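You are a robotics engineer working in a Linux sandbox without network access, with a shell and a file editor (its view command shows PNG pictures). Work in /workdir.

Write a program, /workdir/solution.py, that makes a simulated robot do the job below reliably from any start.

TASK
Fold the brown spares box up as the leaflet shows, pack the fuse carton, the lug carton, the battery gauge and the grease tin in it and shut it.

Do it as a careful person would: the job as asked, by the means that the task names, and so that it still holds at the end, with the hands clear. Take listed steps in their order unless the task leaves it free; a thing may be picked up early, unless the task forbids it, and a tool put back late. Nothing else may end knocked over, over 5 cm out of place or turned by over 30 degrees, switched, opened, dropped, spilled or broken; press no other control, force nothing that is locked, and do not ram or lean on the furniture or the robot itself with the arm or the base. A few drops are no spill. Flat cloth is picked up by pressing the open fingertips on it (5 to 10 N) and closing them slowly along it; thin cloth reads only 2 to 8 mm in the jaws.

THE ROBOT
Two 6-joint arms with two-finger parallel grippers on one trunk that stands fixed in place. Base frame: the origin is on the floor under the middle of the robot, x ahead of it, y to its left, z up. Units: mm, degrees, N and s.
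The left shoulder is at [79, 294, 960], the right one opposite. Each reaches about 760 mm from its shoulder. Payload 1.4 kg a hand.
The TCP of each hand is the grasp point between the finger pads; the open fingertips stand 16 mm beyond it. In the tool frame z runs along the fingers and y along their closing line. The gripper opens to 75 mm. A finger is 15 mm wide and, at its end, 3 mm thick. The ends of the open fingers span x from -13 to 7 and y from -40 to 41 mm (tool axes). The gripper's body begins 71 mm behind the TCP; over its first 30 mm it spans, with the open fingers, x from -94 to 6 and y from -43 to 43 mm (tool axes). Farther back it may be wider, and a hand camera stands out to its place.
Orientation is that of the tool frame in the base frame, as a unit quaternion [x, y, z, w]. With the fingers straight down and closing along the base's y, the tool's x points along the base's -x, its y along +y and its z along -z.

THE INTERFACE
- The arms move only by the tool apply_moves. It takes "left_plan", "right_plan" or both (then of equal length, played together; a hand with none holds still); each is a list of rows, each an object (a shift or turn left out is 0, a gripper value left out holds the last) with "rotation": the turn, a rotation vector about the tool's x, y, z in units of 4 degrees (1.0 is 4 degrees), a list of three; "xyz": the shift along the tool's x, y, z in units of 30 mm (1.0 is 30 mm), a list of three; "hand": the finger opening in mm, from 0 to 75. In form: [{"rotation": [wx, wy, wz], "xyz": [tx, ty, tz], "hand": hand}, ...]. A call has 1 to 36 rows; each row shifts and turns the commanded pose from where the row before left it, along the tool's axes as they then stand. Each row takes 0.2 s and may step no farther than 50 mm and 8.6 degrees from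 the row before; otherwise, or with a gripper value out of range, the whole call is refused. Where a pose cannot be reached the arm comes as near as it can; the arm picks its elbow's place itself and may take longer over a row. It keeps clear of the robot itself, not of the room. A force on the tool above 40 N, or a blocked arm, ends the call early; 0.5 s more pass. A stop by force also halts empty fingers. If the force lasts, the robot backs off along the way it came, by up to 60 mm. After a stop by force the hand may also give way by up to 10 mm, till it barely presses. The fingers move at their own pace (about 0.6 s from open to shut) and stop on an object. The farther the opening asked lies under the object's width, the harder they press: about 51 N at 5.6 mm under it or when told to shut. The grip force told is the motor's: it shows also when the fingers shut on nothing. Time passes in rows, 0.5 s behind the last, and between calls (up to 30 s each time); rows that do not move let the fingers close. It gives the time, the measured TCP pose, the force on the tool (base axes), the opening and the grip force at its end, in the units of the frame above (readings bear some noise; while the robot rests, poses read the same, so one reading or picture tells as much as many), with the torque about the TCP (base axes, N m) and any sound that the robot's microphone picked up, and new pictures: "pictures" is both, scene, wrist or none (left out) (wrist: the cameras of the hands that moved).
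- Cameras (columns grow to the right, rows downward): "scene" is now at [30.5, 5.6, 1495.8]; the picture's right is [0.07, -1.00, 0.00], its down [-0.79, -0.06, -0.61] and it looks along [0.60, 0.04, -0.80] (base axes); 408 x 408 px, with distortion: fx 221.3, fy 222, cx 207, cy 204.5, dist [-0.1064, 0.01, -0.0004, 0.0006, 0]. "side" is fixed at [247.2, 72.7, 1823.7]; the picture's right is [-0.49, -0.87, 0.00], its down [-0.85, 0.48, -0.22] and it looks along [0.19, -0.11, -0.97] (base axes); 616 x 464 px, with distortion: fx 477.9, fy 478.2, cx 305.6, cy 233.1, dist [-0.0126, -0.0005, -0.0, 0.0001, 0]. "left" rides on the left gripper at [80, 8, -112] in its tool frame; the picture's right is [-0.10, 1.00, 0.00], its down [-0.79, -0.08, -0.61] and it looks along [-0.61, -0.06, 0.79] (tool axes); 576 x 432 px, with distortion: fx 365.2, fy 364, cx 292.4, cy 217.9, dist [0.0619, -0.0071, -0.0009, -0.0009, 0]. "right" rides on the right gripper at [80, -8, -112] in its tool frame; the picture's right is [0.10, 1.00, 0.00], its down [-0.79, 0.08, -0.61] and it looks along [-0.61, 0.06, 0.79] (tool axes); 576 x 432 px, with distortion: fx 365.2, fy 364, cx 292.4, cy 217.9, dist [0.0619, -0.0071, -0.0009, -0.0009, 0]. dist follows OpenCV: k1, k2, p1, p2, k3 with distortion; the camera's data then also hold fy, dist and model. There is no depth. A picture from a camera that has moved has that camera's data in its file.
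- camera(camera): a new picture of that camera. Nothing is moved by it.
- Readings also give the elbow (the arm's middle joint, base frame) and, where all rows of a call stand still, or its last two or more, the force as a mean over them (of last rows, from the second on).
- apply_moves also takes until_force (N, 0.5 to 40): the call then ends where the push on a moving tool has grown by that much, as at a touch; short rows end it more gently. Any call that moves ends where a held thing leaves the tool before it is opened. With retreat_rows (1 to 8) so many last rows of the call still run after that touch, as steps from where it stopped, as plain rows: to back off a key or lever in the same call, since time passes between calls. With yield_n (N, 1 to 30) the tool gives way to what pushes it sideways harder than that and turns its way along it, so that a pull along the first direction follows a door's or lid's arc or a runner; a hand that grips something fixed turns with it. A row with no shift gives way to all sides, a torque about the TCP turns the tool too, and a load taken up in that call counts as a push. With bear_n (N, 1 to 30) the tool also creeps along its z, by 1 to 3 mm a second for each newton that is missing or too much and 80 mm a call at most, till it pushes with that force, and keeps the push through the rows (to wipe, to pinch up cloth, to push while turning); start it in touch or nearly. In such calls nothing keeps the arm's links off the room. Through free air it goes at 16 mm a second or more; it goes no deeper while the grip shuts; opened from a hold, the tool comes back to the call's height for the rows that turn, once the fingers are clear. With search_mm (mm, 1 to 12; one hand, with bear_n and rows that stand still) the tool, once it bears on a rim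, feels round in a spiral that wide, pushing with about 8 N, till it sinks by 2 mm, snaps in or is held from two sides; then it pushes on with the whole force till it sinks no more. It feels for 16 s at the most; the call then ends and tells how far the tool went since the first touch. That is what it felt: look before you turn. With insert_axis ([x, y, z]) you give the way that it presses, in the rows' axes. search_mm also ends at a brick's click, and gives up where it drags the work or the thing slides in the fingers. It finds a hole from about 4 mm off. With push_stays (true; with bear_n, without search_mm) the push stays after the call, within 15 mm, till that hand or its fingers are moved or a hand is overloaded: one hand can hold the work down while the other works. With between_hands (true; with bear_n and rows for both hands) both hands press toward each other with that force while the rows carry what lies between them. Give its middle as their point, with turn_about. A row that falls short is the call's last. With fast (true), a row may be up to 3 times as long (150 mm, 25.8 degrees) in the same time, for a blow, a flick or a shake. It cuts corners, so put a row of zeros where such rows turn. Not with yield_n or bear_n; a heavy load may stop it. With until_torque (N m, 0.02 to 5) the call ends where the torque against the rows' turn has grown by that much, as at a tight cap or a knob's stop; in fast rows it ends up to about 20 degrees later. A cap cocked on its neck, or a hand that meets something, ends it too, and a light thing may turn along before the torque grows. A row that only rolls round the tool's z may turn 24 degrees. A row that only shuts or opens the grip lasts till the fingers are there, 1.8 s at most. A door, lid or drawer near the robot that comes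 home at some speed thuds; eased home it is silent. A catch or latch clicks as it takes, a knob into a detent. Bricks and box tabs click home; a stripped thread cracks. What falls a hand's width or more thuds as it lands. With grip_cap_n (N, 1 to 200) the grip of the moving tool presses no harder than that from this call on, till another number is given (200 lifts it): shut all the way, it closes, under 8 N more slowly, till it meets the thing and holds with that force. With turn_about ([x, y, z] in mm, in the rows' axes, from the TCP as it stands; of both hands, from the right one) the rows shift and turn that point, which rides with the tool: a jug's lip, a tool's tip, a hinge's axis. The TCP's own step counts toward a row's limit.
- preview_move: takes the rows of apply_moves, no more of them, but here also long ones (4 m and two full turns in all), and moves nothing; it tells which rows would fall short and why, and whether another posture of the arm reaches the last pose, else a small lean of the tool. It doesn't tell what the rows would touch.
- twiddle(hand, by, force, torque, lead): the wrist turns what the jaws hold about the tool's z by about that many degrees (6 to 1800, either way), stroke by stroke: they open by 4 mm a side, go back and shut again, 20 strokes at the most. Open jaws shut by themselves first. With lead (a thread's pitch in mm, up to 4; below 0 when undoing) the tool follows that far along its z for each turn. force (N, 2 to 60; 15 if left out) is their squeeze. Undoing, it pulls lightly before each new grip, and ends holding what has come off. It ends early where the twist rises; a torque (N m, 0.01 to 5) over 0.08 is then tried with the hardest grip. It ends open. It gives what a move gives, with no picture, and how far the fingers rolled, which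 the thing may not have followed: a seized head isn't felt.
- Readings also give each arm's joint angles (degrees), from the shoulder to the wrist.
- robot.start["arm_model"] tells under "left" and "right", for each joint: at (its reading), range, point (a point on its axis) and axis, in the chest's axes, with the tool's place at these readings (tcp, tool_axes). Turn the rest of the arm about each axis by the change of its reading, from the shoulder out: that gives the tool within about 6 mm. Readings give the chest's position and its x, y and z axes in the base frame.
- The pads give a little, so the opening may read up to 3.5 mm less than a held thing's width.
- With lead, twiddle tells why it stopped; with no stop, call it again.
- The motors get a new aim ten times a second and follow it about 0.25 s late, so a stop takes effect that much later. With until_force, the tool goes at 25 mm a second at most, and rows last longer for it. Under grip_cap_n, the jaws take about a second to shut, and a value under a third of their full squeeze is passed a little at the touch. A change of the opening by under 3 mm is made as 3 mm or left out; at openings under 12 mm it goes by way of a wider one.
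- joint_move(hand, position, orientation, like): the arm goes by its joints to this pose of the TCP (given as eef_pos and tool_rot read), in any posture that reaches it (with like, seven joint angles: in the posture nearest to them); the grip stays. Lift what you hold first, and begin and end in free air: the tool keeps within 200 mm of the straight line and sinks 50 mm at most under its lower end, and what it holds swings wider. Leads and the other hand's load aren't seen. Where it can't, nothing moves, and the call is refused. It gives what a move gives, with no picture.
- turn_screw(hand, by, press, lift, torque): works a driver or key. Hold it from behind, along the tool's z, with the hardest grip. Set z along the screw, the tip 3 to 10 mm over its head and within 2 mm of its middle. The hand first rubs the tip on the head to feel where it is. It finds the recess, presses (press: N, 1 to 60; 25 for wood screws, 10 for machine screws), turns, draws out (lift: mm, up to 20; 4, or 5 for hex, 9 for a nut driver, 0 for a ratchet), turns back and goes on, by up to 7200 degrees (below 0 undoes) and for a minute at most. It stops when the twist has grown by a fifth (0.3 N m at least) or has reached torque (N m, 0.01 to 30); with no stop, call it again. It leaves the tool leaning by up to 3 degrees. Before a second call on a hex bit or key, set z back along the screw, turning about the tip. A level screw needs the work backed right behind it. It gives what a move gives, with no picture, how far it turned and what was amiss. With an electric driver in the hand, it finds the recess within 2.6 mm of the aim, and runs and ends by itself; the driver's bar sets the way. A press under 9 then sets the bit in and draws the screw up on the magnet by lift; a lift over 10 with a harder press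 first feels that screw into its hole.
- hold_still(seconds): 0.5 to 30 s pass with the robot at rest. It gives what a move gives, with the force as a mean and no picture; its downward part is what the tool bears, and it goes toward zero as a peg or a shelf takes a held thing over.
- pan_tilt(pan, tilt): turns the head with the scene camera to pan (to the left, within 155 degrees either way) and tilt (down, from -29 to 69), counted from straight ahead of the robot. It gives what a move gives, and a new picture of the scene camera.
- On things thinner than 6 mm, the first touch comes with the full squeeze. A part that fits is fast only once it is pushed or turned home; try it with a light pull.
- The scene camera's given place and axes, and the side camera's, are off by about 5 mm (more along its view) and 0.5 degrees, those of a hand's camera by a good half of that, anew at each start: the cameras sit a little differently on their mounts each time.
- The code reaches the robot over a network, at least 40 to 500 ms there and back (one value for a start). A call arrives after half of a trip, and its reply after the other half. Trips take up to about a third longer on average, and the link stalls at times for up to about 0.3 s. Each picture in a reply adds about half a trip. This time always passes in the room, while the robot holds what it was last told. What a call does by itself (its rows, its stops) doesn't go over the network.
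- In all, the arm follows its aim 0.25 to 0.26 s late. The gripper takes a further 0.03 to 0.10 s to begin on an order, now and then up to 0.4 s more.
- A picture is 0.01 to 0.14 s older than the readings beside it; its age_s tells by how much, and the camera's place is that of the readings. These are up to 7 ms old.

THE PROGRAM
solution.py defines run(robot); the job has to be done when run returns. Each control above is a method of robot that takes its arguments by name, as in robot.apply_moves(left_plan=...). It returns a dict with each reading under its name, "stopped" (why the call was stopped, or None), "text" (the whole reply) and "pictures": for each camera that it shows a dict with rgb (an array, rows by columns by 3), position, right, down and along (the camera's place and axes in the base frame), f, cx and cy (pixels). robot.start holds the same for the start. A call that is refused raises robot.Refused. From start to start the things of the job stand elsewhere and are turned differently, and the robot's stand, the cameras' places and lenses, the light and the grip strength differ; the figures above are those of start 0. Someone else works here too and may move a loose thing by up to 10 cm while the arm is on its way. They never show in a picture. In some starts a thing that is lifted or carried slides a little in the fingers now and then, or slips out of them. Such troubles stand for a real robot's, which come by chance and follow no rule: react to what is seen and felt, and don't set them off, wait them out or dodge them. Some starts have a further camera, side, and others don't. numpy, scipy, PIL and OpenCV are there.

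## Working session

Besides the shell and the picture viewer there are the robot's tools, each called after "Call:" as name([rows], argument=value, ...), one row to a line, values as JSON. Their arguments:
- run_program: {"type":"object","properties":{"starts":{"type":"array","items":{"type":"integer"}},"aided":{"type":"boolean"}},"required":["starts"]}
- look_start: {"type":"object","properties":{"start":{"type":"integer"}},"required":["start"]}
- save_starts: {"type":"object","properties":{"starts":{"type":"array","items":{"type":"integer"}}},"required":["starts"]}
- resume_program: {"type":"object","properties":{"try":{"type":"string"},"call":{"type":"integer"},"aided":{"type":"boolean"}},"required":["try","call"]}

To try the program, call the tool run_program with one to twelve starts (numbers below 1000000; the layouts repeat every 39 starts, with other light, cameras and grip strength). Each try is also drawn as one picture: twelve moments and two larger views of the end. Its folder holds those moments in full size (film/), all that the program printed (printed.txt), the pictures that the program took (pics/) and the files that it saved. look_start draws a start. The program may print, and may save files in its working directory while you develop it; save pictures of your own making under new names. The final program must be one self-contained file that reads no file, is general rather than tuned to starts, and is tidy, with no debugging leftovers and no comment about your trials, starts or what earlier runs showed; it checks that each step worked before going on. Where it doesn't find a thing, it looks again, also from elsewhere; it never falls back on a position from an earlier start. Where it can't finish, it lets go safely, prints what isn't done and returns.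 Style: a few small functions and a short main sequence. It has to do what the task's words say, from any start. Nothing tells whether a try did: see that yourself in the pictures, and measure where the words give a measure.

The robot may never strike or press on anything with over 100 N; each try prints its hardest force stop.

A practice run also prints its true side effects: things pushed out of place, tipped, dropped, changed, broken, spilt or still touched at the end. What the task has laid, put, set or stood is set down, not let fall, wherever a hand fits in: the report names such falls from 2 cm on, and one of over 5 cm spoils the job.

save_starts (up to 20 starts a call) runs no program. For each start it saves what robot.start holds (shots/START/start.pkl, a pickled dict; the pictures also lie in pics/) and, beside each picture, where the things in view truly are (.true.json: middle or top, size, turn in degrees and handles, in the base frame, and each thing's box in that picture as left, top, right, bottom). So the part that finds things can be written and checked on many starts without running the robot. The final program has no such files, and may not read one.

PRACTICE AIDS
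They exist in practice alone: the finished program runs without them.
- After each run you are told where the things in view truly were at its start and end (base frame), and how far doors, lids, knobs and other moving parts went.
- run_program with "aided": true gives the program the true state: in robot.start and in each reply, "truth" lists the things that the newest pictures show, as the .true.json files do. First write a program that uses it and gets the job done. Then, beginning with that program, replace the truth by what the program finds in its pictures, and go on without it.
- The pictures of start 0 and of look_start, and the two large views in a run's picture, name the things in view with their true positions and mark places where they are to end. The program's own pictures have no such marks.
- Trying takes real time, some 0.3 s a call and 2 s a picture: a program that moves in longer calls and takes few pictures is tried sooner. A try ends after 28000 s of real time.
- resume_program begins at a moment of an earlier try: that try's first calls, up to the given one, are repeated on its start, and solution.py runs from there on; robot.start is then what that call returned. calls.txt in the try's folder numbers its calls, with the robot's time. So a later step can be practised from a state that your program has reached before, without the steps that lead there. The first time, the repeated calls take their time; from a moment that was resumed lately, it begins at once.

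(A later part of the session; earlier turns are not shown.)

Call:
run_program(starts=[0,2,3,6,16,20,8,25], aided=true)

```text
start 0: the program ran to its end; ended at 1337 s after 524 calls; force stops 0; side effects: none; picture: runs/074_start0/film.png
truly, at the start (base frame, mm): brown spares box middle [416.0, 65.0, 741.0], turned -169.0 degrees; fuse carton middle [366.0, 419.0, 749.0], turned 59.0 degrees; brown spares box inside top [416.0, 64.0, 743.0], turned -169.0 degrees; lug carton middle [524.0, 359.0, 750.0], turned -31.0 degrees; battery gauge middle [457.0, -380.0, 750.0], turned 108.0 degrees; grease tin middle [522.0, -293.0, 749.0], turned 139.0 degrees; brown spares box inner wall middle [385.0, 217.0, 741.0], turned to 0.0 degrees (shut 90.0, open 0.0); brown spares box wall top middle [390.0, 191.0, 741.0], turned to -0.0 degrees (shut 90.0, open 0.0); brown spares box front wall middle [396.0, 164.0, 741.0], turned to -0.0 degrees (shut 90.0, open 0.0); brown spares box right front ear middle [277.0, 142.0, 741.0], turned to -0.0 degrees (shut 90.0, open 0.0); brown spares box right side middle [297.0, 42.0, 741.0], turned to 0.0 degrees (shut 90.0, open 0.0); brown spares box left front ear middle [514.0, 189.0, 741.0], turned to -0.0 degrees (shut 90.0, open 0.0); brown spares box left side middle [534.0, 89.0, 741.0], turned to 0.0 degrees (shut 90.0, open 0.0); brown spares box back wall middle [435.0, -33.0, 741.0], turned to -0.0 degrees (shut 90.0, open 0.0); brown spares box right back ear middle [317.0, -57.0, 741.0], turned to 0.0 degrees (shut 90.0, open 0.0); brown spares box left back ear middle [553.0, -9.0, 741.0], turned to 0.0 degrees (shut 90.0, open 0.0)
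truly, at the end (base frame, mm): brown spares box middle [388.0, 74.0, 741.0], turned 174.0 degrees; fuse carton middle [366.0, 419.0, 749.0], turned 59.0 degrees; brown spares box inside top [388.0, 72.0, 743.0], turned 174.0 degrees; lug carton middle [524.0, 359.0, 750.0], turned -31.0 degrees; battery gauge middle [457.0, -380.0, 750.0], turned 108.0 degrees; grease tin middle [522.0, -293.0, 749.0], turned 139.0 degrees; brown spares box inner wall middle [398.0, 175.0, 799.0], turned to 15.6 degrees (shut 90.0, open 0.0); brown spares box wall top middle [399.0, 187.0, 775.0], turned to 64.7 degrees (shut 90.0, open 0.0); brown spares box lid flap middle [360.0, -212.0, 742.0], turned to 0.1 degrees (shut 90.0, open 0.0); brown spares box front wall middle [398.0, 169.0, 756.0], turned to 38.0 degrees (shut 90.0, open 0.0); brown spares box right front ear middle [329.0, 152.0, 765.0], turned to 91.9 degrees (shut 90.0, open 0.0); brown spares box left front ear middle [462.0, 139.0, 765.0], turned to 92.0 degrees (shut 90.0, open 0.0); brown spares box lid middle [369.0, -122.0, 742.0], turned to -0.1 degrees (shut 90.0, open 0.0); brown spares box left lid wing middle [478.0, -136.0, 742.0], turned to 0.2 degrees (shut 90.0, open 0.0); brown spares box right lid wing middle [259.0, -114.0, 742.0], turned to 0.2 degrees (shut 90.0, open 0.0); brown spares box right side middle [293.0, 83.0, 766.0], turned to 91.3 degrees (shut 90.0, open 0.0)
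truly, parts that move: brown spares box inner wall turns from 90 (shut) to 0 (open) degrees: 0 at the start, -1.3 to 31.2 on the way, 15.6 at the end; brown spares box wall top turns from 90 (shut) to 0 (open) degrees: -0 at the start, -0 to 109.4 on the way, 64.7 at the end; brown spares box front wall turns from 90 (shut) to 0 (open) degrees: -0 at the start, -1.2 to 68.3 on the way, 38 at the end; brown spares box right front ear turns from 90 (shut) to 0 (open) degrees: -0 at the start, -58.4 to 153.9 on the way, 91.9 at the end; brown spares box right side turns from 90 (shut) to 0 (open) degrees: 0 at the start, 0 to 156.1 on the way, 91.3 at the end; brown spares box left front ear turns from 90 (shut) to 0 (open) degrees: -0 at the start, -58.7 to 154 on the way, 92 at the end; brown spares box left side turns from 90 (shut) to 0 (open) degrees: 0 at the start, 0 to 156.2 on the way, 91.3 at the end; brown spares box back wall turns from 90 (shut) to 0 (open) degrees: -0 at the start, -1.7 to 0.4 on the way, 0.1 at the end

start 2: the program ran to its end; ended at 1338 s after 432 calls; force stops 1, the hardest at 50 N; side effects: none; picture: runs/074_start2/film.png
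truly, at the start (base frame, mm): brown spares box middle [439.0, 100.0, 741.0], turned -156.0 degrees; fuse carton middle [561.0, 364.0, 749.0], turned -77.0 degrees; brown spares box inside top [439.0, 98.0, 743.0], turned -156.0 degrees; lug carton middle [405.0, 357.0, 750.0], turned -117.0 degrees; battery gauge middle [330.0, -270.0, 750.0], turned 120.0 degrees; grease tin middle [483.0, -333.0, 749.0], turned 4.0 degrees; brown spares box inner wall middle [376.0, 242.0, 741.0], turned to 0.0 degrees (shut 90.0, open 0.0); brown spares box wall top middle [387.0, 217.0, 741.0], turned to -0.0 degrees (shut 90.0, open 0.0); brown spares box front wall middle [398.0, 192.0, 741.0], turned to -0.0 degrees (shut 90.0, open 0.0); brown spares box right front ear middle [287.0, 145.0, 741.0], turned to -0.0 degrees (shut 90.0, open 0.0); brown spares box right back ear middle [369.0, -40.0, 741.0], turned to 0.0 degrees (shut 90.0, open 0.0); brown spares box right side middle [328.0, 51.0, 741.0], turned to 0.0 degrees (shut 90.0, open 0.0); brown spares box right lid wing middle [419.0, -127.0, 741.0], turned to 0.0 degrees (shut 90.0, open 0.0); brown spares box left front ear middle [508.0, 242.0, 741.0], turned to -0.0 degrees (shut 90.0, open 0.0); brown spares box left side middle [549.0, 149.0, 741.0], turned to 0.0 degrees (shut 90.0, open 0.0); brown spares box back wall middle [480.0, 8.0, 741.0], turned to -0.0 degrees (shut 90.0, open 0.0)
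truly, at the end (base frame, mm): brown spares box middle [336.0, 154.0, 741.0], turned 175.0 degrees; fuse carton middle [561.0, 364.0, 749.0], turned -77.0 degrees; brown spares box inside top [336.0, 152.0, 743.0], turned 175.0 degrees; lug carton middle [357.0, 546.0, 750.0], turned -180.0 degrees; battery gauge middle [330.0, -270.0, 750.0], turned 120.0 degrees; grease tin middle [483.0, -333.0, 749.0], turned 4.0 degrees; brown spares box inner wall middle [346.0, 270.0, 775.0], turned to 11.7 degrees (shut 90.0, open 0.0); brown spares box wall top middle [347.0, 277.0, 749.0], turned to 89.4 degrees (shut 90.0, open 0.0); brown spares box right front ear middle [274.0, 231.0, 767.0], turned to 92.2 degrees (shut 90.0, open 0.0); brown spares box front wall middle [345.0, 254.0, 744.0], turned to 5.2 degrees (shut 90.0, open 0.0); brown spares box left front ear middle [409.0, 220.0, 765.0], turned to 91.6 degrees (shut 90.0, open 0.0); brown spares box right side middle [239.0, 162.0, 766.0], turned to 87.5 degrees (shut 90.0, open 0.0); brown spares box left side middle [432.0, 145.0, 766.0], turned to 90.4 degrees (shut 90.0, open 0.0); brown spares box lid flap middle [312.0, -133.0, 742.0], turned to 0.2 degrees (shut 90.0, open 0.0); brown spares box right back ear middle [259.0, 85.0, 767.0], turned to 85.9 degrees (shut 90.0, open 0.0); brown spares box left back ear middle [399.0, 73.0, 765.0], turned to 86.0 degrees (shut 90.0, open 0.0)
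truly, parts that move: brown spares box inner wall turns from 90 (shut) to 0 (open) degrees: 0 at the start, -0.8 to 26.6 on the way, 11.7 at the end; brown spares box wall top turns from 90 (shut) to 0 (open) degrees: -0 at the start, -0.1 to 155.8 on the way, 89.4 at the end; brown spares box front wall turns from 90 (shut) to 0 (open) degrees: -0 at the start, -2.3 to 37 on the way, 5.2 at the end; brown spares box right front ear turns from 90 (shut) to 0 (open) degrees: -0 at the start, -51.9 to 154.5 on the way, 92.2 at the end; brown spares box right back ear turns from 90 (shut) to 0 (open) degrees: 0 at the start, -52.4 to 154.9 on the way, 85.9 at the end; brown spares box right side turns from 90 (shut) to 0 (open) degrees: 0 at the start, 0 to 154.2 on the way, 87.5 at the end; brown spares box right lid wing turns from 90 (shut) to 0 (open) degrees: 0 at the start, 0 to 1 on the way, 0.9 at the end; brown spares box left front ear turns from 90 (shut) to 0 (open) degrees: -0 at the start, -58.3 to 153.3 on the way, 91.6 at the end

start 3: the program ran to its end; ended at 1316 s after 472 calls; force stops 0; side effects: none; picture: runs/074_start3/film.png
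truly, at the start (base frame, mm): brown spares box middle [395.0, 60.0, 741.0], turned 11.0 degrees; fuse carton middle [478.0, 471.0, 749.0], turned -136.0 degrees; brown spares box inside top [394.0, 62.0, 743.0], turned 11.0 degrees; lug carton middle [299.0, 533.0, 750.0], turned -26.0 degrees; battery gauge middle [371.0, -257.0, 750.0], turned 48.0 degrees; grease tin middle [263.0, -168.0, 749.0], turned -119.0 degrees; brown spares box left front ear middle [297.0, -64.0, 741.0], turned to -0.0 degrees (shut 90.0, open 0.0); brown spares box left side middle [276.0, 37.0, 741.0], turned to 0.0 degrees (shut 90.0, open 0.0); brown spares box lid middle [356.0, 253.0, 741.0], turned to 0.0 degrees (shut 90.0, open 0.0); brown spares box left lid wing middle [247.0, 234.0, 741.0], turned to 0.0 degrees (shut 90.0, open 0.0); brown spares box lid flap middle [338.0, 342.0, 741.0], turned to 0.0 degrees (shut 90.0, open 0.0); brown spares box back wall middle [375.0, 159.0, 741.0], turned to -0.0 degrees (shut 90.0, open 0.0); brown spares box left back ear middle [257.0, 135.0, 741.0], turned to 0.0 degrees (shut 90.0, open 0.0); brown spares box front wall middle [415.0, -38.0, 741.0], turned to -0.0 degrees (shut 90.0, open 0.0); brown spares box wall top middle [420.0, -65.0, 741.0], turned to -0.0 degrees (shut 90.0, open 0.0); brown spares box right lid wing middle [464.0, 278.0, 741.0], turned to 0.0 degrees (shut 90.0, open 0.0)
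truly, at the end (base frame, mm): brown spares box middle [355.0, 82.0, 741.0], turned -8.0 degrees; fuse carton middle [351.0, 667.0, 749.0], turned -180.0 degrees; brown spares box inside top [355.0, 83.0, 743.0], turned -8.0 degrees; lug carton middle [299.0, 533.0, 750.0], turned -26.0 degrees; battery gauge middle [371.0, -257.0, 750.0], turned 48.0 degrees; grease tin middle [415.0, -454.0, 749.0], turned 150.0 degrees; brown spares box lid flap middle [397.0, 366.0, 742.0], turned to 0.1 degrees (shut 90.0, open 0.0); brown spares box left lid wing middle [275.0, 295.0, 742.0], turned to 0.2 degrees (shut 90.0, open 0.0); brown spares box lid middle [383.0, 276.0, 742.0], turned to -0.1 degrees (shut 90.0, open 0.0); brown spares box left back ear middle [296.0, 167.0, 767.0], turned to 85.6 degrees (shut 90.0, open 0.0); brown spares box right lid wing middle [493.0, 263.0, 742.0], turned to 0.2 degrees (shut 90.0, open 0.0); brown spares box back wall middle [369.0, 181.0, 742.0], turned to 0.1 degrees (shut 90.0, open 0.0); brown spares box right back ear middle [435.0, 147.0, 766.0], turned to 84.0 degrees (shut 90.0, open 0.0); brown spares box left side middle [258.0, 96.0, 766.0], turned to 87.5 degrees (shut 90.0, open 0.0); leaflet middle [649.0, 223.0, 873.0], turned -91.0 degrees; brown spares box right side middle [451.0, 67.0, 766.0], turned to 88.6 degrees (shut 90.0, open 0.0)
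truly, parts that move: brown spares box left front ear turns from 90 (shut) to 0 (open) degrees: -0 at the start, -59.8 to 153.5 on the way, 91.6 at the end; brown spares box left side turns from 90 (shut) to 0 (open) degrees: 0 at the start, 0 to 154.9 on the way, 87.5 at the end; brown spares box lid turns from 90 (shut) to 0 (open) degrees: 0 at the start, -0.2 to 2.8 on the way, -0.1 at the end; brown spares box left lid wing turns from 90 (shut) to 0 (open) degrees: 0 at the start, 0 to 0.4 on the way, 0.2 at the end; brown spares box lid flap turns from 90 (shut) to 0 (open) degrees: 0 at the start, 0 to 0.2 on the way, 0.1 at the end; brown spares box back wall turns from 90 (shut) to 0 (open) degrees: -0 at the start, -3.7 to 0.7 on the way, 0.1 at the end; brown spares box left back ear turns from 90 (shut) to 0 (open) degrees: 0 at the start, -59.7 to 154.9 on the way, 85.6 at the end; brown spares box front wall turns from 90 (shut) to 0 (open) degrees: -0 at the start, -0.2 to 40.3 on the way, 11.7 at the end

start 6: the program ran to its end; ended at 1857 s after 745 calls; force stops 0; side effects: none; picture: runs/074_start6/film.png
truly, at the start (base frame, mm): brown spares box middle [370.0, 4.0, 741.0], turned -14.0 degrees; fuse carton middle [219.0, 288.0, 749.0], turned 50.0 degrees; brown spares box inside top [370.0, 6.0, 743.0], turned -14.0 degrees; lug carton middle [345.0, 387.0, 750.0], turned 42.0 degrees; battery gauge middle [235.0, -315.0, 750.0], turned 54.0 degrees; grease tin middle [404.0, -262.0, 749.0], turned 175.0 degrees; brown spares box left back ear middle [277.0, 131.0, 741.0], turned to 0.0 degrees (shut 90.0, open 0.0); brown spares box back wall middle [394.0, 102.0, 741.0], turned to -0.0 degrees (shut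 90.0, open 0.0); brown spares box left side middle [253.0, 33.0, 741.0], turned to 0.0 degrees (shut 90.0, open 0.0); brown spares box left lid wing middle [311.0, 224.0, 741.0], turned to 0.0 degrees (shut 90.0, open 0.0); brown spares box lid middle [418.0, 195.0, 741.0], turned to 0.0 degrees (shut 90.0, open 0.0); brown spares box left front ear middle [228.0, -66.0, 741.0], turned to -0.0 degrees (shut 90.0, open 0.0); brown spares box wall top middle [339.0, -120.0, 741.0], turned to -0.0 degrees (shut 90.0, open 0.0); brown spares box front wall middle [345.0, -94.0, 741.0], turned to -0.0 degrees (shut 90.0, open 0.0); brown spares box inner wall middle [332.0, -146.0, 741.0], turned to 0.0 degrees (shut 90.0, open 0.0); brown spares box lid flap middle [440.0, 283.0, 741.0], turned to 0.0 degrees (shut 90.0, open 0.0)
truly, at the end (base frame, mm): brown spares box middle [401.0, -43.0, 741.0], turned 176.0 degrees; brown spares box inside top [401.0, -44.0, 743.0], turned 176.0 degrees; brown spares box back wall middle [396.0, -120.0, 766.0], turned to 87.5 degrees (shut 90.0, open 0.0); brown spares box lid middle [401.0, -50.0, 786.0], turned to 95.0 degrees (shut 90.0, open 0.0); brown spares box wall top middle [406.0, 31.0, 790.0], turned to 81.5 degrees (shut 90.0, open 0.0); brown spares box right front ear middle [339.0, 35.0, 766.0], turned to 89.6 degrees (shut 90.0, open 0.0); brown spares box right lid wing middle [310.0, -41.0, 768.0], turned to 92.3 degrees (shut 90.0, open 0.0); brown spares box front wall middle [406.0, 34.0, 766.0], turned to 89.5 degrees (shut 90.0, open 0.0)
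truly, parts that move: brown spares box left back ear turns from 90 (shut) to 0 (open) degrees: 0 at the start, -55 to 155.9 on the way, 89.5 at the end; brown spares box back wall turns from 90 (shut) to 0 (open) degrees: -0 at the start, -2.3 to 90.5 on the way, 87.5 at the end; brown spares box left side turns from 90 (shut) to 0 (open) degrees: 0 at the start, 0 to 155 on the way, 90.5 at the end; brown spares box left lid wing turns from 90 (shut) to 0 (open) degrees: 0 at the start, 0 to 155.6 on the way, 90.9 at the end; brown spares box lid turns from 90 (shut) to 0 (open) degrees: 0 at the start, -1.4 to 95 on the way, 95 at the end; brown spares box left front ear turns from 90 (shut) to 0 (open) degrees: -0 at the start, -54.6 to 154.7 on the way, 89.6 at the end; brown spares box wall top turns from 90 (shut) to 0 (open) degrees: -0 at the start, -0 to 98.1 on the way, 81.5 at the end; brown spares box front wall turns from 90 (shut) to 0 (open) degrees: -0 at the start, -0.6 to 90.6 on the way, 89.5 at the end

start 16: the program ran to its end; ended at 1159 s after 444 calls; force stops 2, the hardest at 40 N; side effects: none; picture: runs/074_start16/film.png
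truly, at the start (base frame, mm): brown spares box middle [501.0, 18.0, 741.0], turned -5.0 degrees; fuse carton middle [321.0, 224.0, 749.0], turned -119.0 degrees; brown spares box inside top [501.0, 20.0, 743.0], turned -5.0 degrees; lug carton middle [390.0, 381.0, 750.0], turned 123.0 degrees; battery gauge middle [484.0, -320.0, 750.0], turned -131.0 degrees; grease tin middle [372.0, -406.0, 749.0], turned -21.0 degrees; brown spares box left back ear middle [389.0, 128.0, 741.0], turned to 0.0 degrees (shut 90.0, open 0.0); brown spares box left front ear middle [372.0, -74.0, 741.0], turned to -0.0 degrees (shut 90.0, open 0.0); brown spares box left side middle [381.0, 28.0, 741.0], turned to 0.0 degrees (shut 90.0, open 0.0); brown spares box left lid wing middle [407.0, 226.0, 741.0], turned to 0.0 degrees (shut 90.0, open 0.0); brown spares box inner wall middle [488.0, -136.0, 741.0], turned to 0.0 degrees (shut 90.0, open 0.0); brown spares box wall top middle [490.0, -109.0, 741.0], turned to -0.0 degrees (shut 90.0, open 0.0); brown spares box front wall middle [493.0, -82.0, 741.0], turned to -0.0 degrees (shut 90.0, open 0.0); brown spares box back wall middle [509.0, 119.0, 741.0], turned to -0.0 degrees (shut 90.0, open 0.0); brown spares box lid middle [517.0, 214.0, 741.0], turned to 0.0 degrees (shut 90.0, open 0.0); brown spares box lid flap middle [524.0, 305.0, 741.0], turned to 0.0 degrees (shut 90.0, open 0.0)
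truly, at the end (base frame, mm): brown spares box middle [451.0, 24.0, 741.0], turned 159.0 degrees; fuse carton middle [343.0, 567.0, 749.0], turned 179.0 degrees; brown spares box inside top [451.0, 23.0, 743.0], turned 159.0 degrees; lug carton middle [390.0, 381.0, 750.0], turned 123.0 degrees; battery gauge middle [484.0, -320.0, 750.0], turned -131.0 degrees; grease tin middle [372.0, -406.0, 749.0], turned -21.0 degrees; brown spares box lid flap middle [347.0, -243.0, 742.0], turned to 0.1 degrees (shut 90.0, open 0.0); brown spares box right front ear middle [414.0, 116.0, 767.0], turned to 92.3 degrees (shut 90.0, open 0.0); brown spares box lid middle [380.0, -158.0, 741.0], turned to -0.0 degrees (shut 90.0, open 0.0); brown spares box inner wall middle [493.0, 132.0, 782.0], turned to 8.5 degrees (shut 90.0, open 0.0); brown spares box left lid wing middle [482.0, -201.0, 742.0], turned to 0.2 degrees (shut 90.0, open 0.0); brown spares box wall top middle [496.0, 139.0, 756.0], turned to 85.0 degrees (shut 90.0, open 0.0); brown spares box right lid wing middle [276.0, -121.0, 742.0], turned to 0.4 degrees (shut 90.0, open 0.0); brown spares box right side middle [361.0, 60.0, 766.0], turned to 87.5 degrees (shut 90.0, open 0.0); brown spares box front wall middle [488.0, 118.0, 747.0], turned to 13.3 degrees (shut 90.0, open 0.0)
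truly, parts that move: brown spares box left back ear turns from 90 (shut) to 0 (open) degrees: 0 at the start, -59.7 to 153.2 on the way, 91.6 at the end; brown spares box left front ear turns from 90 (shut) to 0 (open) degrees: -0 at the start, -59.3 to 153.6 on the way, 91.6 at the end; brown spares box left side turns from 90 (shut) to 0 (open) degrees: 0 at the start, 0 to 156.4 on the way, 87.4 at the end; brown spares box left lid wing turns from 90 (shut) to 0 (open) degrees: 0 at the start, 0 to 0.2 on the way, 0.2 at the end; brown spares box inner wall turns from 90 (shut) to 0 (open) degrees: 0 at the start, -0.9 to 22.1 on the way, 8.5 at the end; brown spares box wall top turns from 90 (shut) to 0 (open) degrees: -0 at the start, -0 to 155.1 on the way, 85 at the end; brown spares box front wall turns from 90 (shut) to 0 (open) degrees: -0 at the start, -0.1 to 47 on the way, 13.3 at the end; brown spares box back wall turns from 90 (shut) to 0 (open) degrees: -0 at the start, -1.5 to 0.5 on the way, 0 at the end

start 20: the program ran to its end; ended at 1419 s after 496 calls; force stops 2, the hardest at 50 N; side effects: none; picture: runs/074_start20/film.png
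truly, at the start (base frame, mm): brown spares box middle [528.0, 100.0, 741.0], turned 157.0 degrees; fuse carton middle [377.0, 299.0, 749.0], turned -170.0 degrees; brown spares box inside top [527.0, 99.0, 743.0], turned 157.0 degrees; lug carton middle [718.0, 323.0, 750.0], turned 84.0 degrees; battery gauge middle [680.0, -226.0, 750.0], turned 56.0 degrees; grease tin middle [560.0, -322.0, 749.0], turned 140.0 degrees; brown spares box right side middle [416.0, 147.0, 741.0], turned to 0.0 degrees (shut 90.0, open 0.0); brown spares box right back ear middle [378.0, 54.0, 741.0], turned to 0.0 degrees (shut 90.0, open 0.0); brown spares box right front ear middle [456.0, 241.0, 741.0], turned to -0.0 degrees (shut 90.0, open 0.0); brown spares box right lid wing middle [349.0, -41.0, 741.0], turned to 0.0 degrees (shut 90.0, open 0.0); brown spares box back wall middle [489.0, 8.0, 741.0], turned to -0.0 degrees (shut 90.0, open 0.0); brown spares box lid middle [452.0, -81.0, 741.0], turned to 0.0 degrees (shut 90.0, open 0.0); brown spares box front wall middle [566.0, 194.0, 741.0], turned to -0.0 degrees (shut 90.0, open 0.0); brown spares box wall top middle [577.0, 219.0, 741.0], turned to -0.0 degrees (shut 90.0, open 0.0); brown spares box inner wall middle [587.0, 244.0, 741.0], turned to 0.0 degrees (shut 90.0, open 0.0); brown spares box lid flap middle [417.0, -165.0, 741.0], turned to 0.0 degrees (shut 90.0, open 0.0)
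truly, at the end (base frame, mm): brown spares box middle [391.0, 128.0, 741.0], turned 176.0 degrees; fuse carton middle [387.0, 540.0, 749.0], turned -180.0 degrees; brown spares box inside top [391.0, 126.0, 743.0], turned 176.0 degrees; lug carton middle [718.0, 323.0, 750.0], turned 84.0 degrees; battery gauge middle [680.0, -226.0, 750.0], turned 56.0 degrees; grease tin middle [551.0, -420.0, 749.0], turned -67.0 degrees; brown spares box inner wall middle [400.0, 241.0, 781.0], turned to 9.9 degrees (shut 90.0, open 0.0); brown spares box wall top middle [400.0, 250.0, 756.0], turned to 89.7 degrees (shut 90.0, open 0.0); brown spares box right front ear middle [328.0, 205.0, 767.0], turned to 91.6 degrees (shut 90.0, open 0.0); brown spares box front wall middle [399.0, 228.0, 747.0], turned to 12.9 degrees (shut 90.0, open 0.0); brown spares box left front ear middle [465.0, 195.0, 767.0], turned to 92.1 degrees (shut 90.0, open 0.0); brown spares box right side middle [294.0, 135.0, 766.0], turned to 87.1 degrees (shut 90.0, open 0.0); brown spares box lid flap middle [370.0, -158.0, 742.0], turned to 0.1 degrees (shut 90.0, open 0.0); brown spares box left side middle [489.0, 121.0, 766.0], turned to 87.2 degrees (shut 90.0, open 0.0); brown spares box right back ear middle [315.0, 58.0, 767.0], turned to 85.3 degrees (shut 90.0, open 0.0); brown spares box lid middle [377.0, -68.0, 742.0], turned to -0.0 degrees (shut 90.0, open 0.0)
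truly, parts that move: brown spares box right side turns from 90 (shut) to 0 (open) degrees: 0 at the start, 0 to 155.3 on the way, 87.1 at the end; brown spares box right back ear turns from 90 (shut) to 0 (open) degrees: 0 at the start, -56 to 154.2 on the way, 85.3 at the end; brown spares box right front ear turns from 90 (shut) to 0 (open) degrees: -0 at the start, -55.5 to 153.4 on the way, 91.6 at the end; brown spares box right lid wing turns from 90 (shut) to 0 (open) degrees: 0 at the start, 0 to 0 on the way, -0 at the end; brown spares box back wall turns from 90 (shut) to 0 (open) degrees: -0 at the start, -2 to 1.8 on the way, 0 at the end; brown spares box lid turns from 90 (shut) to 0 (open) degrees: 0 at the start, -0.7 to 1.6 on the way, -0 at the end; brown spares box front wall turns from 90 (shut) to 0 (open) degrees: -0 at the start, -1.7 to 60.9 on the way, 12.9 at the end; brown spares box wall top turns from 90 (shut) to 0 (open) degrees: -0 at the start, -0.1 to 154.8 on the way, 89.7 at the end

start 8: the program ran to its end; ended at 1377 s after 479 calls; force stops 0; side effects: none; picture: runs/074_start8/film.png
truly, at the start (base frame, mm): brown spares box middle [422.0, 78.0, 741.0], turned -37.0 degrees; fuse carton middle [303.0, 544.0, 749.0], turned 173.0 degrees; brown spares box inside top [423.0, 79.0, 743.0], turned -37.0 degrees; lug carton middle [391.0, 525.0, 750.0], turned 90.0 degrees; battery gauge middle [343.0, -198.0, 750.0], turned -2.0 degrees; grease tin middle [547.0, -223.0, 749.0], turned -158.0 degrees; brown spares box left back ear middle [385.0, 230.0, 741.0], turned to 0.0 degrees (shut 90.0, open 0.0); brown spares box left side middle [325.0, 150.0, 741.0], turned to 0.0 degrees (shut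 90.0, open 0.0); brown spares box left lid wing middle [452.0, 304.0, 741.0], turned to 0.0 degrees (shut 90.0, open 0.0); brown spares box left front ear middle [264.0, 67.0, 741.0], turned to -0.0 degrees (shut 90.0, open 0.0); brown spares box back wall middle [482.0, 159.0, 741.0], turned to -0.0 degrees (shut 90.0, open 0.0); brown spares box lid middle [539.0, 235.0, 741.0], turned to 0.0 degrees (shut 90.0, open 0.0); brown spares box front wall middle [362.0, -3.0, 741.0], turned to -0.0 degrees (shut 90.0, open 0.0); brown spares box wall top middle [345.0, -25.0, 741.0], turned to -0.0 degrees (shut 90.0, open 0.0); brown spares box lid flap middle [593.0, 309.0, 741.0], turned to 0.0 degrees (shut 90.0, open 0.0); brown spares box inner wall middle [329.0, -47.0, 741.0], turned to 0.0 degrees (shut 90.0, open 0.0)
truly, at the end (base frame, mm): brown spares box middle [361.0, 116.0, 741.0], turned -8.0 degrees; fuse carton middle [303.0, 544.0, 749.0], turned 173.0 degrees; brown spares box inside top [361.0, 118.0, 743.0], turned -8.0 degrees; lug carton middle [391.0, 525.0, 750.0], turned 90.0 degrees; battery gauge middle [343.0, -198.0, 750.0], turned -2.0 degrees; grease tin middle [547.0, -223.0, 749.0], turned -158.0 degrees; brown spares box lid flap middle [400.0, 401.0, 741.0], turned to 0.0 degrees (shut 90.0, open 0.0); brown spares box left lid wing middle [279.0, 329.0, 742.0], turned to 0.2 degrees (shut 90.0, open 0.0); brown spares box lid middle [388.0, 311.0, 742.0], turned to -0.1 degrees (shut 90.0, open 0.0); brown spares box left back ear middle [303.0, 201.0, 765.0], turned to 84.3 degrees (shut 90.0, open 0.0); brown spares box back wall middle [374.0, 216.0, 742.0], turned to 0.1 degrees (shut 90.0, open 0.0); brown spares box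 right lid wing middle [497.0, 299.0, 742.0], turned to 0.2 degrees (shut 90.0, open 0.0); brown spares box right back ear middle [439.0, 182.0, 765.0], turned to 84.7 degrees (shut 90.0, open 0.0); brown spares box left side middle [266.0, 129.0, 766.0], turned to 91.8 degrees (shut 90.0, open 0.0); brown spares box right side middle [456.0, 103.0, 766.0], turned to 91.8 degrees (shut 90.0, open 0.0); brown spares box left front ear middle [285.0, 54.0, 765.0], turned to 92.4 degrees (shut 90.0, open 0.0)
truly, parts that move: brown spares box left back ear turns from 90 (shut) to 0 (open) degrees: 0 at the start, -54.3 to 154.8 on the way, 84.3 at the end; brown spares box left side turns from 90 (shut) to 0 (open) degrees: 0 at the start, 0 to 154.8 on the way, 91.8 at the end; brown spares box left lid wing turns from 90 (shut) to 0 (open) degrees: 0 at the start, 0 to 0.3 on the way, 0.2 at the end; brown spares box left front ear turns from 90 (shut) to 0 (open) degrees: -0 at the start, -53.9 to 154.6 on the way, 92.4 at the end; brown spares box back wall turns from 90 (shut) to 0 (open) degrees: -0 at the start, -2.3 to 0.9 on the way, 0.1 at the end; brown spares box lid turns from 90 (shut) to 0 (open) degrees: 0 at the start, -0.1 to 1.7 on the way, -0.1 at the end; brown spares box front wall turns from 90 (shut) to 0 (open) degrees: -0 at the start, -1.4 to 72.9 on the way, 40.8 at the end; brown spares box wall top turns from 90 (shut) to 0 (open) degrees: -0 at the start, -0 to 100.2 on the way, 71.1 at the end

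start 25: the program ran to its end; ended at 1110 s after 442 calls; force stops 1, the hardest at 40 N; side effects: none; picture: runs/074_start25/film.png
truly, at the start (base frame, mm): brown spares box middle [554.0, 115.0, 741.0], turned 160.0 degrees; fuse carton middle [435.0, 382.0, 749.0], turned 105.0 degrees; brown spares box inside top [554.0, 114.0, 743.0], turned 160.0 degrees; lug carton middle [561.0, 446.0, 750.0], turned -48.0 degrees; battery gauge middle [424.0, -261.0, 750.0], turned 106.0 degrees; grease tin middle [545.0, -389.0, 749.0], turned 54.0 degrees; brown spares box right lid wing middle [382.0, -33.0, 741.0], turned to 0.0 degrees (shut 90.0, open 0.0); brown spares box lid flap middle [455.0, -154.0, 741.0], turned to 0.0 degrees (shut 90.0, open 0.0); brown spares box lid middle [486.0, -69.0, 741.0], turned to 0.0 degrees (shut 90.0, open 0.0); brown spares box right back ear middle [407.0, 63.0, 741.0], turned to 0.0 degrees (shut 90.0, open 0.0); brown spares box right side middle [441.0, 157.0, 741.0], turned to 0.0 degrees (shut 90.0, open 0.0); brown spares box back wall middle [519.0, 21.0, 741.0], turned to -0.0 degrees (shut 90.0, open 0.0); brown spares box right front ear middle [477.0, 253.0, 741.0], turned to -0.0 degrees (shut 90.0, open 0.0); brown spares box left lid wing middle [589.0, -110.0, 741.0], turned to 0.0 degrees (shut 90.0, open 0.0); brown spares box left back ear middle [633.0, -20.0, 741.0], turned to 0.0 degrees (shut 90.0, open 0.0); brown spares box front wall middle [589.0, 210.0, 741.0], turned to -0.0 degrees (shut 90.0, open 0.0)
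truly, at the end (base frame, mm): brown spares box middle [396.0, -33.0, 742.0], turned 0.0 degrees; fuse carton middle [435.0, 382.0, 749.0], turned 105.0 degrees; brown spares box inside top [396.0, -31.0, 743.0], turned 0.0 degrees; lug carton middle [561.0, 446.0, 750.0], turned -48.0 degrees; battery gauge middle [578.0, -323.0, 750.0], turned 60.0 degrees; grease tin middle [545.0, -389.0, 749.0], turned 54.0 degrees; brown spares box lid flap middle [394.0, 255.0, 742.0], turned to 0.1 degrees (shut 90.0, open 0.0); brown spares box inner wall middle [397.0, -162.0, 778.0], turned to 4.2 degrees (shut 90.0, open 0.0); brown spares box left lid wing middle [284.0, 166.0, 742.0], turned to 0.3 degrees (shut 90.0, open 0.0); brown spares box wall top middle [397.0, -158.0, 752.0], turned to 68.4 degrees (shut 90.0, open 0.0); brown spares box lid middle [394.0, 164.0, 741.0], turned to 0.1 degrees (shut 90.0, open 0.0); brown spares box left front ear middle [330.0, -107.0, 765.0], turned to 87.9 degrees (shut 90.0, open 0.0); brown spares box front wall middle [396.0, -133.0, 745.0], turned to 7.9 degrees (shut 90.0, open 0.0); brown spares box right lid wing middle [505.0, 167.0, 742.0], turned to 0.2 degrees (shut 90.0, open 0.0); brown spares box right front ear middle [463.0, -107.0, 765.0], turned to 87.9 degrees (shut 90.0, open 0.0); brown spares box left back ear middle [326.0, 42.0, 765.0], turned to 85.0 degrees (shut 90.0, open 0.0)
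truly, parts that move: brown spares box right lid wing turns from 90 (shut) to 0 (open) degrees: 0 at the start, 0 to 0.3 on the way, 0.2 at the end; brown spares box lid flap turns from 90 (shut) to 0 (open) degrees: 0 at the start, 0 to 0.1 on the way, 0.1 at the end; brown spares box lid turns from 90 (shut) to 0 (open) degrees: 0 at the start, -0.2 to 1.3 on the way, 0.1 at the end; brown spares box right back ear turns from 90 (shut) to 0 (open) degrees: 0 at the start, -55.9 to 152.7 on the way, 84.6 at the end; brown spares box right side turns from 90 (shut) to 0 (open) degrees: 0 at the start, 0 to 155.2 on the way, 91.4 at the end; brown spares box back wall turns from 90 (shut) to 0 (open) degrees: -0 at the start, -1.7 to 0.9 on the way, -0.1 at the end; brown spares box right front ear turns from 90 (shut) to 0 (open) degrees: -0 at the start, -55.5 to 153.7 on the way, 87.9 at the end; brown spares box left lid wing turns from 90 (shut) to 0 (open) degrees: 0 at the start, 0 to 0.5 on the way, 0.3 at the end
```

```bash
cd /workdir; for s in 6 0 2; do echo "== $s"; dev/q 074 $s 200 | sed 's/ L-\?[0-9],-\?[0-9]//g'; done
```

```text
== 6
 cal l 0.61 cal r 0.57 frame [-7.1 3.3 0.2] edge 194.0 [370,4,-14]
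66 t157 P left side r [-24 1] w47>42 d-1>-3 [366,5,-15] {ls=15}
80 t189 P right side r [24 -1] w42>0 d-4>-5 [ls=17]
94 t218 P right side r [24 -1] w44>42 d0>2 [] {rs=14}
108 t245 P left side r [0 1] w44>38 d-2>-0 [367,8,-16 rs=17] {ls=36}
122 t274 F left side r [-118 30 30 -1] [363,18,-14 lbe=-30 ls=36] {lfe=-30 ls=91}
137 t332 ASIDE grease tin [ 416 -448 0.] look_at [-1 -1 0.] 0.81 [lfe=-30 ls=91]
153 t384 SLIDE r -1 [363 -69 -13.] [370,-75,-13 ls=88]
165 t411 P right side r [ 0 -1] w44>34 d-1>-2 [rs=34]
179 t438 P right side r [ 0 -1] w27>2 d2>-0 [rs=60]
193 t463 F right side r [118 0 -15 1] [374,-75,-13 rfe=-31 rs=90] {rbe=-31}
208 t517 F right front ear r [ 123 -105 65 1] [-60 170 3.] [rfe=84 rbe=-31 rs=92]
230 t590 SLIDE r -1 [426 -83 18.] [435,-84,17]
242 t633 F left front ear r [-123 -108 -75 1] [ 60 170 3.] [lfe=85]
265 t708 F left back ear r [-123 116 105 -1] [ 60 240 3.] [444,-85,19] {lbe=87}
287 t780 P top r [24 -1] w58>29 d5>-0 [448,-93,20 wt=6 lbe=86]
301 t805 P top r [24 -1] w58>45 d5>-1 [wt=11 rfe=81]
315 t829 P top r [24 -1] w55>46 d2>-1 [iw=2 wt=17]
329 t854 rolling the front wall over r [ 0 -1 -15] [25 62 3.] *click [iw=98 wt=81 fw=90 rfe=90 lfe=90 ls=90]
350 t909 P right wing l [0 1] w36>19 d-2>-5 [rw=3]
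364 t935 P right wing l [-15 1] w38>35 d0>-2 [rw=25]
378 t961 P right wing l [15 1] w32>26 d-1>-1 [rw=41]
392 t987 P left wing l [15 -1] w39>14 d2>-3 []
406 t1015 P left wing l [ 0 -1] w38>35 d-0>-0 [] {lw=17}
420 t1042 P left wing l [15 -1] w36>29 d0>0 [lw=36]
434 t1069 F right wing l [111 241 0 -1] [458,-88,21 rw=92]
449 t1124 ASIDE battery gauge [ 256 -448 0.] look_at [ 2 -2 0.] 0.82 []
465 t1177 SLIDE r -1 [342 -51 201.] [347,-58,-158 rs=90] {ls=94}
478 t1218 F right back ear r [123 108 -75 1] [ -60 -100 3.] [344,-59,-156 rbe=82 rs=92]
501 t1295 P flap r [ 0 -1] w35>16 d-5>-5 [346,-63,-155 flap=4]
515 t1320 P flap r [15 -1] w36>35 d-3>-2 [348,-67,-155 flap=25]
529 t1346 P flap r [-15 -1] w33>28 d-3>-1 [346,-70,-155 flap=42]
543 t1371 F left wing r [-111 181 -15 1] [349,-70,-154 lw=91]
558 t1426 raising the lid r [ 0 287 0 1] [0 0 3.] [rbe=87 lbe=88 rs=89 bw=18 flap=47]
578 t1475 SLIDE r -1 [386 -40 176.] [401,-42,176 bw=16] {lid=4}
590 t1517 raising the back wall r [ 0 -1 0] [ 0 -22 3.] [rbe=90 lbe=90 bw=39 lid=7] {rbe=82 bw=45 lid=0}
606 t1558 packing the lug carton l [0 0] look_at [-1 2 3.] 1.00 held [ 0 -3 -1.] 0.65 47.7 packed [-0 3 -0.] 1.00 [] {rbe=82 bw=45 lid=0}
627 t1603 packing the battery gauge r [270 0] look_at [-3 -0 -1.] 0.81 held [-2 1 -0.] 0.56 57.6 packed [-3 10 0.] 0.68 [lbe=87] {rbe=82 bw=45 lid=0}
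648 t1652 packing the grease tin r [180 0] look_at [-8 2 0.] 0.75 held [1 5 0.] 0.32 48.6 packed [-0 3 0.] 0.53 [] {rbe=82 bw=45 lid=0}
669 t1698 ASIDE fuse carton [288 608 120.] look_at [-1 1 -1.] 0.91 [] {rbe=82 bw=45 lid=0}
686 t1739 packing the fuse carton l [ 0 -15] look_at [-2 3 -4.] 0.91 held [-1 -4 -1.] 0.69 44.6 packed [-2 1 -0.] 0.83 [] {rbe=82 bw=45 lid=0}
707 t1789 shutting the lid r [ 0 -1 0] [ 32 -20 22.]
 722 bw90 lid59 flap47 box [-3 0.] -0 A [23 80.] B [-116 131.] edge [-85 110.] 
 725 bw90 lid60 flap62 box [-3 0.] -0 A [22 79.] B [-85 79.] edge [-82 97.] [ 1 3 -2 -2 -1 3.]
 727 bw90 lid60 flap77 box [-3 0.] -0 A [22 79.] B [-78 70.] edge [-75 90.] [ 1 1 -2 -2 -1 4.]
 729 bw90 lid60 flap99 box [-3 0.] -0 A [22 79.] B [-65 62.] edge [-62 83.] [ 1 -6 1 -2 -1 5.]
 731 bw90 lid60 flap103 box [-3 0.] -0 A [22 79.] B [-63 62.] edge [-60 82.] [ 1 -2 -3 -2 -1 4.]
 733 bw90 lid92 flap87 box [-3 0.] -0 A [17 47.] B [-50 59.] edge [-67 3.] [ 1 -14 0 2 -8 3.]
 736 bw88 lid94 flap84 box [-3 0.] -0 A [19 47.] B [-114 131.] edge [-67 4.] 
 738 bw89 lid94 flap85 box [-3 0.] -0 A [18 46.] B [-114 131.] edge [-67 4.] [lbe=90 bw=88 lid=95 flap=85] {rbe=82}
 end[401,-43,176 iw=98 wt=82 fw=90 rfe=90 lfe=90 rbe=90 lbe=90 rs=89 ls=90 bw=88 lid=95 flap=85 rw=92 lw=91]
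== 0
 cal l 0.89 cal r 0.67 frame [-7 -2.9 0.1] edge 278.0 [416,65,-169]
65 t162 TOW l [417 17 743.] [-63 30 0.] [369,90,-169]
75 t186 P left side l [0 1] w38>0 d-5>-5 [364,87,-169]
89 t214 P left side l [-24 1] w44>16 d-1>-4 [ls=16]
103 t239 P left side l [0 1] w44>33 d0>-2 [360,86,-169 ls=35]
117 t265 F left side l [-118 -30 0 -1] [372,86,-167 lfe=-33 ls=91] {lbe=-32}
132 t320 SLIDE l -1 [373 -40 -34.] [379,-27,-34 lbe=-33]
145 t361 P right side r [ 0 -1] w40>0 d-5>-5 [377,-24,-34]
159 t388 P right side r [24 -1] w42>0 d-2>-5 [374,-19,-34]
173 t414 P right side r [ 0 -1] w41>2 d-4>-5 []
187 t441 P right side r [24 -1] w41>11 d-4>-5 [371,-15,-34]
201 t467 P right side r [ 0 -1] w39>0 d-5>-5 []
215 t494 P right side r [24 -1] w45>43 d1>2 [rs=18]
229 t520 P right side r [ 0 -1] w44>34 d1>-1 [rs=38]
243 t546 F right side r [118 0 -15 1] [381,-12,-35 rfe=-32 rs=90] {rbe=-31}
258 t601 F left back ear l [-122 112 90 -1] [ 60 -100 3.] [rbe=-33 lbe=84]
282 t686 SLIDE r 1 [369 -43 -5.] [370,-39,-5]
294 t721 F right front ear r [ 123 -105 65 1] [-60 170 3.] [rfe=84 rs=88]
316 t791 F right back ear l [123 108 -75 -1] [ -60 -100 3.] [rs=90] {rbe=90}
340 t873 SLIDE l 1 [426 69 144.] [429,81,144 rbe=85] {rs=93}
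353 t919 SLIDE r -1 [385 69 175.] [384,74,175] {e2,4,-1}
365 t949 F left front ear l [-123 -108 -75 -1] [ 60 170 3.] [lfe=85 ls=87]
387 t1019 P top l [-24 1] w59>22 d6>3 [387,79,175 wt=7 ls=89]
402 t1044 P top l [-24 1] w58>48 d6>3 [386,74,175 wt=12 lfe=81 ls=92] {lfe=87}
416 t1067 P top l [-24 1] w57>47 d6>4 [wt=21] {lfe=87}
430 t1090 rolling the front wall over l [0 1 0] [25 62 3.] [iw=16 wt=55 fw=38 rfe=90 lfe=91] {rfe=100 lfe=99}
462 t1172 rolling the front wall over l [ 0 1 15] [25 62 3.] [wt=65 rfe=92 rs=92] {wt=71 rfe=100 lfe=99}
493 t1254 rolling the front wall over l [25 1 0] [25 62 3.] [] {wt=71 rfe=99 lfe=99}
AssertionError
== 2
 cal l 0.51 cal r 0.59 frame [-6 -1.8 -0.1] edge 266.0 [439,100,-156]
63 t176 P right side l [24 -1] w47>32 d-0>-2 [435,97,-156 rs=16]
77 t212 P right side l [ 0 -1] w44>38 d-1>3 [439,93,-154 rs=35]
91 t244 P right side l [24 -1] w20>4 d-1>1 [rs=59]
105 t277 P left side l [-24 1] w42>11 d-3>-5 [435,89,-154 ls=2]
119 t311 P left side l [-24 1] w44>41 d-1>2 [437,87,-153 ls=17]
133 t344 P left side l [-24 1] w44>31 d1>-1 [432,82,-153 ls=34]
147 t379 F right side l [118 30 -30 1] !!155 the left forearm leant on something, up to 5 N !!156 the left forearm leant on something, up to 5 N [429,79,-153 rfe=-28 rbe=-29 rs=91]
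162 t441 F left side l [-118 0 15 -1] [446,76,-151 lfe=-32 ls=92] {lbe=-30}
177 t504 F right front ear r [ 123 -116 105 -1] [ -60 -100 3.] [rfe=85 lbe=-33]
199 t589 F left front ear l [-123 -108 -75 -1] [ 60 170 3.] [lfe=93]
221 t667 P top l [-24 1] w59>24 d9>6 [wt=10 ls=94]
235 t697 P top l [-24 1] w58>46 d9>3 [451,78,-149 wt=16]
249 t727 rolling the front wall over l [0 1 0] [25 45 3.] [iw=3 wt=90 fw=11 rfe=92] {iw=61 wt=39}
281 t823 SLIDE l 1 [ 494 91 -210.] [499,89,151 rs=88] {iw=61 wt=39 rs=91}
293 t871 F right back ear l [122 112 -90 1] [-60 240 3.] [502,89,150 rbe=86 rs=92] {iw=61 wt=39}
315 t951 ASIDE lug carton [352 544 0.] look_at [-3 1 -3.] 1.00 [] {iw=61 wt=39}
331 t1013 SLIDE l 1 [ 462 -39 -345.]? [464,-41,15] {iw=61 wt=39}
345 t1055 F left back ear r [-123 116 105 -1] [ 60 240 3.] [470,-41,16 rs=89 ls=92] {iw=61 wt=39 lbe=87}
367 t1136 SLIDE l -1 [ 333 149 -179.] [329,156,-179 lbe=86 ls=88] {iw=61 wt=39}
381 t1193 rolling the front wall over l [25 1 0] [25 62 3.] !!389 row 29 (left hand): 50 N AGAIN 
401 t1242 rolling the front wall over l [-25 1 0] [ 0 62 3.] [336,154,175 iw=12 wt=89 fw=5 ls=90] {iw=52 wt=56 rfe=99 lfe=100}
AssertionError
```

```bash
cd /workdir; for s in 3 16 20 8 25; do echo "== $s"; dev/q 074 $s 220 | grep -v 'SLIDE\|ASIDE\|TOW' | tail -7; done
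```

```text
== 3
314 t890 F left front ear r [-122 -112 -90 1] [ 60 170 3.] L-1,-1 L-2,0 [lfe=84] {rfe=100 lfe=101}
348 t1006 P top l [24 -1] L2,0 w60>34 d8>5 [] {wt=12 rfe=100 lfe=101}
362 t1034 P top l [24 -1] L2,-1 w58>47 d7>4 [354,85,-8 wt=11] {wt=16 rfe=100 lfe=101}
376 t1062 rolling the front wall over r [ 25 -1 -15] [-0 62 3.] L2,-2 L0,-2 [wt=15 rfe=79 rs=89] {iw=94 wt=111 fw=11}
408 t1143 rolling the front wall over r [ 0 -1 -15] [-0 62 3.] L1,-2? L0,1 [iw=5 wt=91 fw=12 rfe=75 lfe=92] {iw=94 wt=110 rfe=91}
440 t1229 rolling the front wall over r [ 0 -1 -15] [-0 62 3.] L1,-2? L1,0 [355,82,-8 rfe=92] {iw=94 wt=111 rfe=87 lfe=86}
AssertionError
== 16
320 t858 F right front ear l [ 122 -112 90 -1] [-60 170 3.] L-1,1 L-2,1 [rfe=85 ls=88] {rfe=106}
343 t934 P top l [-24 1] L-1,1 w60>44 d7>4 [wt=12] {rfe=106}
357 t960 P top l [-24 1] L-1,1 w58>48 d5>2 [wt=20] {rfe=106}
371 t986 rolling the front wall over l [ 0 1 15] [25 62 3.] L0,0 L-1,-1 !!381 row 2 (left hand): 40 N AGAIN 
393 t1033 rolling the front wall over l [25 1 15] [25 62 3.] L-1,-1 L-2,0 [wt=75 lfe=92 lbe=91 rs=89 ls=91] {e-3,4,-1 iw=49 wt=42}
424 t1114 rolling the front wall over l [25 1 0] [25 62 3.] L-1,1 L-3,3 !!432 row 27 (left hand): 40 N AGAIN 
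AssertionError
== 20
367 t1090 P top l [-24 1] L0,0 w59>47 d8>4 [397,-9,173 wt=11] {rfe=95}
381 t1118 P top l [-24 1] L-1,0 w57>47 d8>4 [wt=20 lfe=83] {rfe=95}
395 t1146 rolling the front wall over l [0 1 0] [-0 62 3.] L0,-1 L-1,0 [iw=2 wt=57 fw=33 rfe=92] {iw=56 wt=18 rfe=99 lfe=97}
427 t1234 rolling the front wall over l [25 1 0] [25 62 3.] L0,-2 L-2,3 !!435 row 25 (left hand): 40 N AGAIN 
475 t1369 rolling the front wall over l [25 1 0] [25 62 3.] L-1,-1 L-2,2 !!483 row 31 (left hand): 50 N AGAIN 
 raise Trouble('the arms cannot reach for ' + str(pending[0]))
<run_path>.Trouble: the arms cannot reach for rolling the front wall over
== 8
330 t974 P top l [24 -1] L4,-4 w60>30 d5>2 [410,53,-8 wt=6]
357 t1060 P top l [24 -1] L3,0 w60>41 d5>2 [] {wt=11}
371 t1090 P top l [24 -1] L3,0 w50>47 d-3>-4 [360,115,-8 wt=11 rfe=80] {wt=17 rfe=86}
385 t1120 rolling the front wall over r [ 0 -1 -15] [-0 62 3.] L0,1 L0,1 [iw=4 wt=14 lfe=92 rs=91 ls=91] {wt=59 fw=30 rfe=94}
417 t1205 rolling the front wall over r [ 0 -1 -15] [ 0 62 3.] L1,1 L1,1 [iw=6 wt=57 fw=33 rfe=92] {iw=24 wt=51 fw=40}
448 t1290 rolling the front wall over r [ 0 -1 -15] [ 0 62 3.] L0,2 L0,1 [iw=14 fw=41] {iw=24 wt=51}
AssertionError
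== 25
337 t903 P top r [24 -1] L2,-1 w58>47 d8>5 [397,-42,0 iw=3 wt=17 rfe=80] {lfe=94}
351 t926 rolling the front wall over r [ 0 -1 0] [-25 62 3.] L0,-1 L1,-1 [wt=66 fw=25 rfe=88 lfe=88] {iw=73 wt=5 rfe=94 lfe=94}
383 t1008 P top r [24 -1] L-1,3 w38>3 d14>7 [wt=68 fw=9] {iw=74 wt=13 fw=25 rfe=94 lfe=94}
397 t1036 P top r [24 -1] L1,-2? w38>7 d14>13 [396,-39,0] {iw=74 wt=13 fw=25 rfe=94 lfe=94}
412 t1061 P top r [24 -1] L1,-1? w43>10 d15>12 [396,-36,1] {iw=75 wt=12 fw=25 rfe=94 lfe=94}
 raise Trouble('the arms cannot reach for ' + str(pending[0]))
<run_path>.Trouble: the arms cannot reach for rolling the front wall over
```

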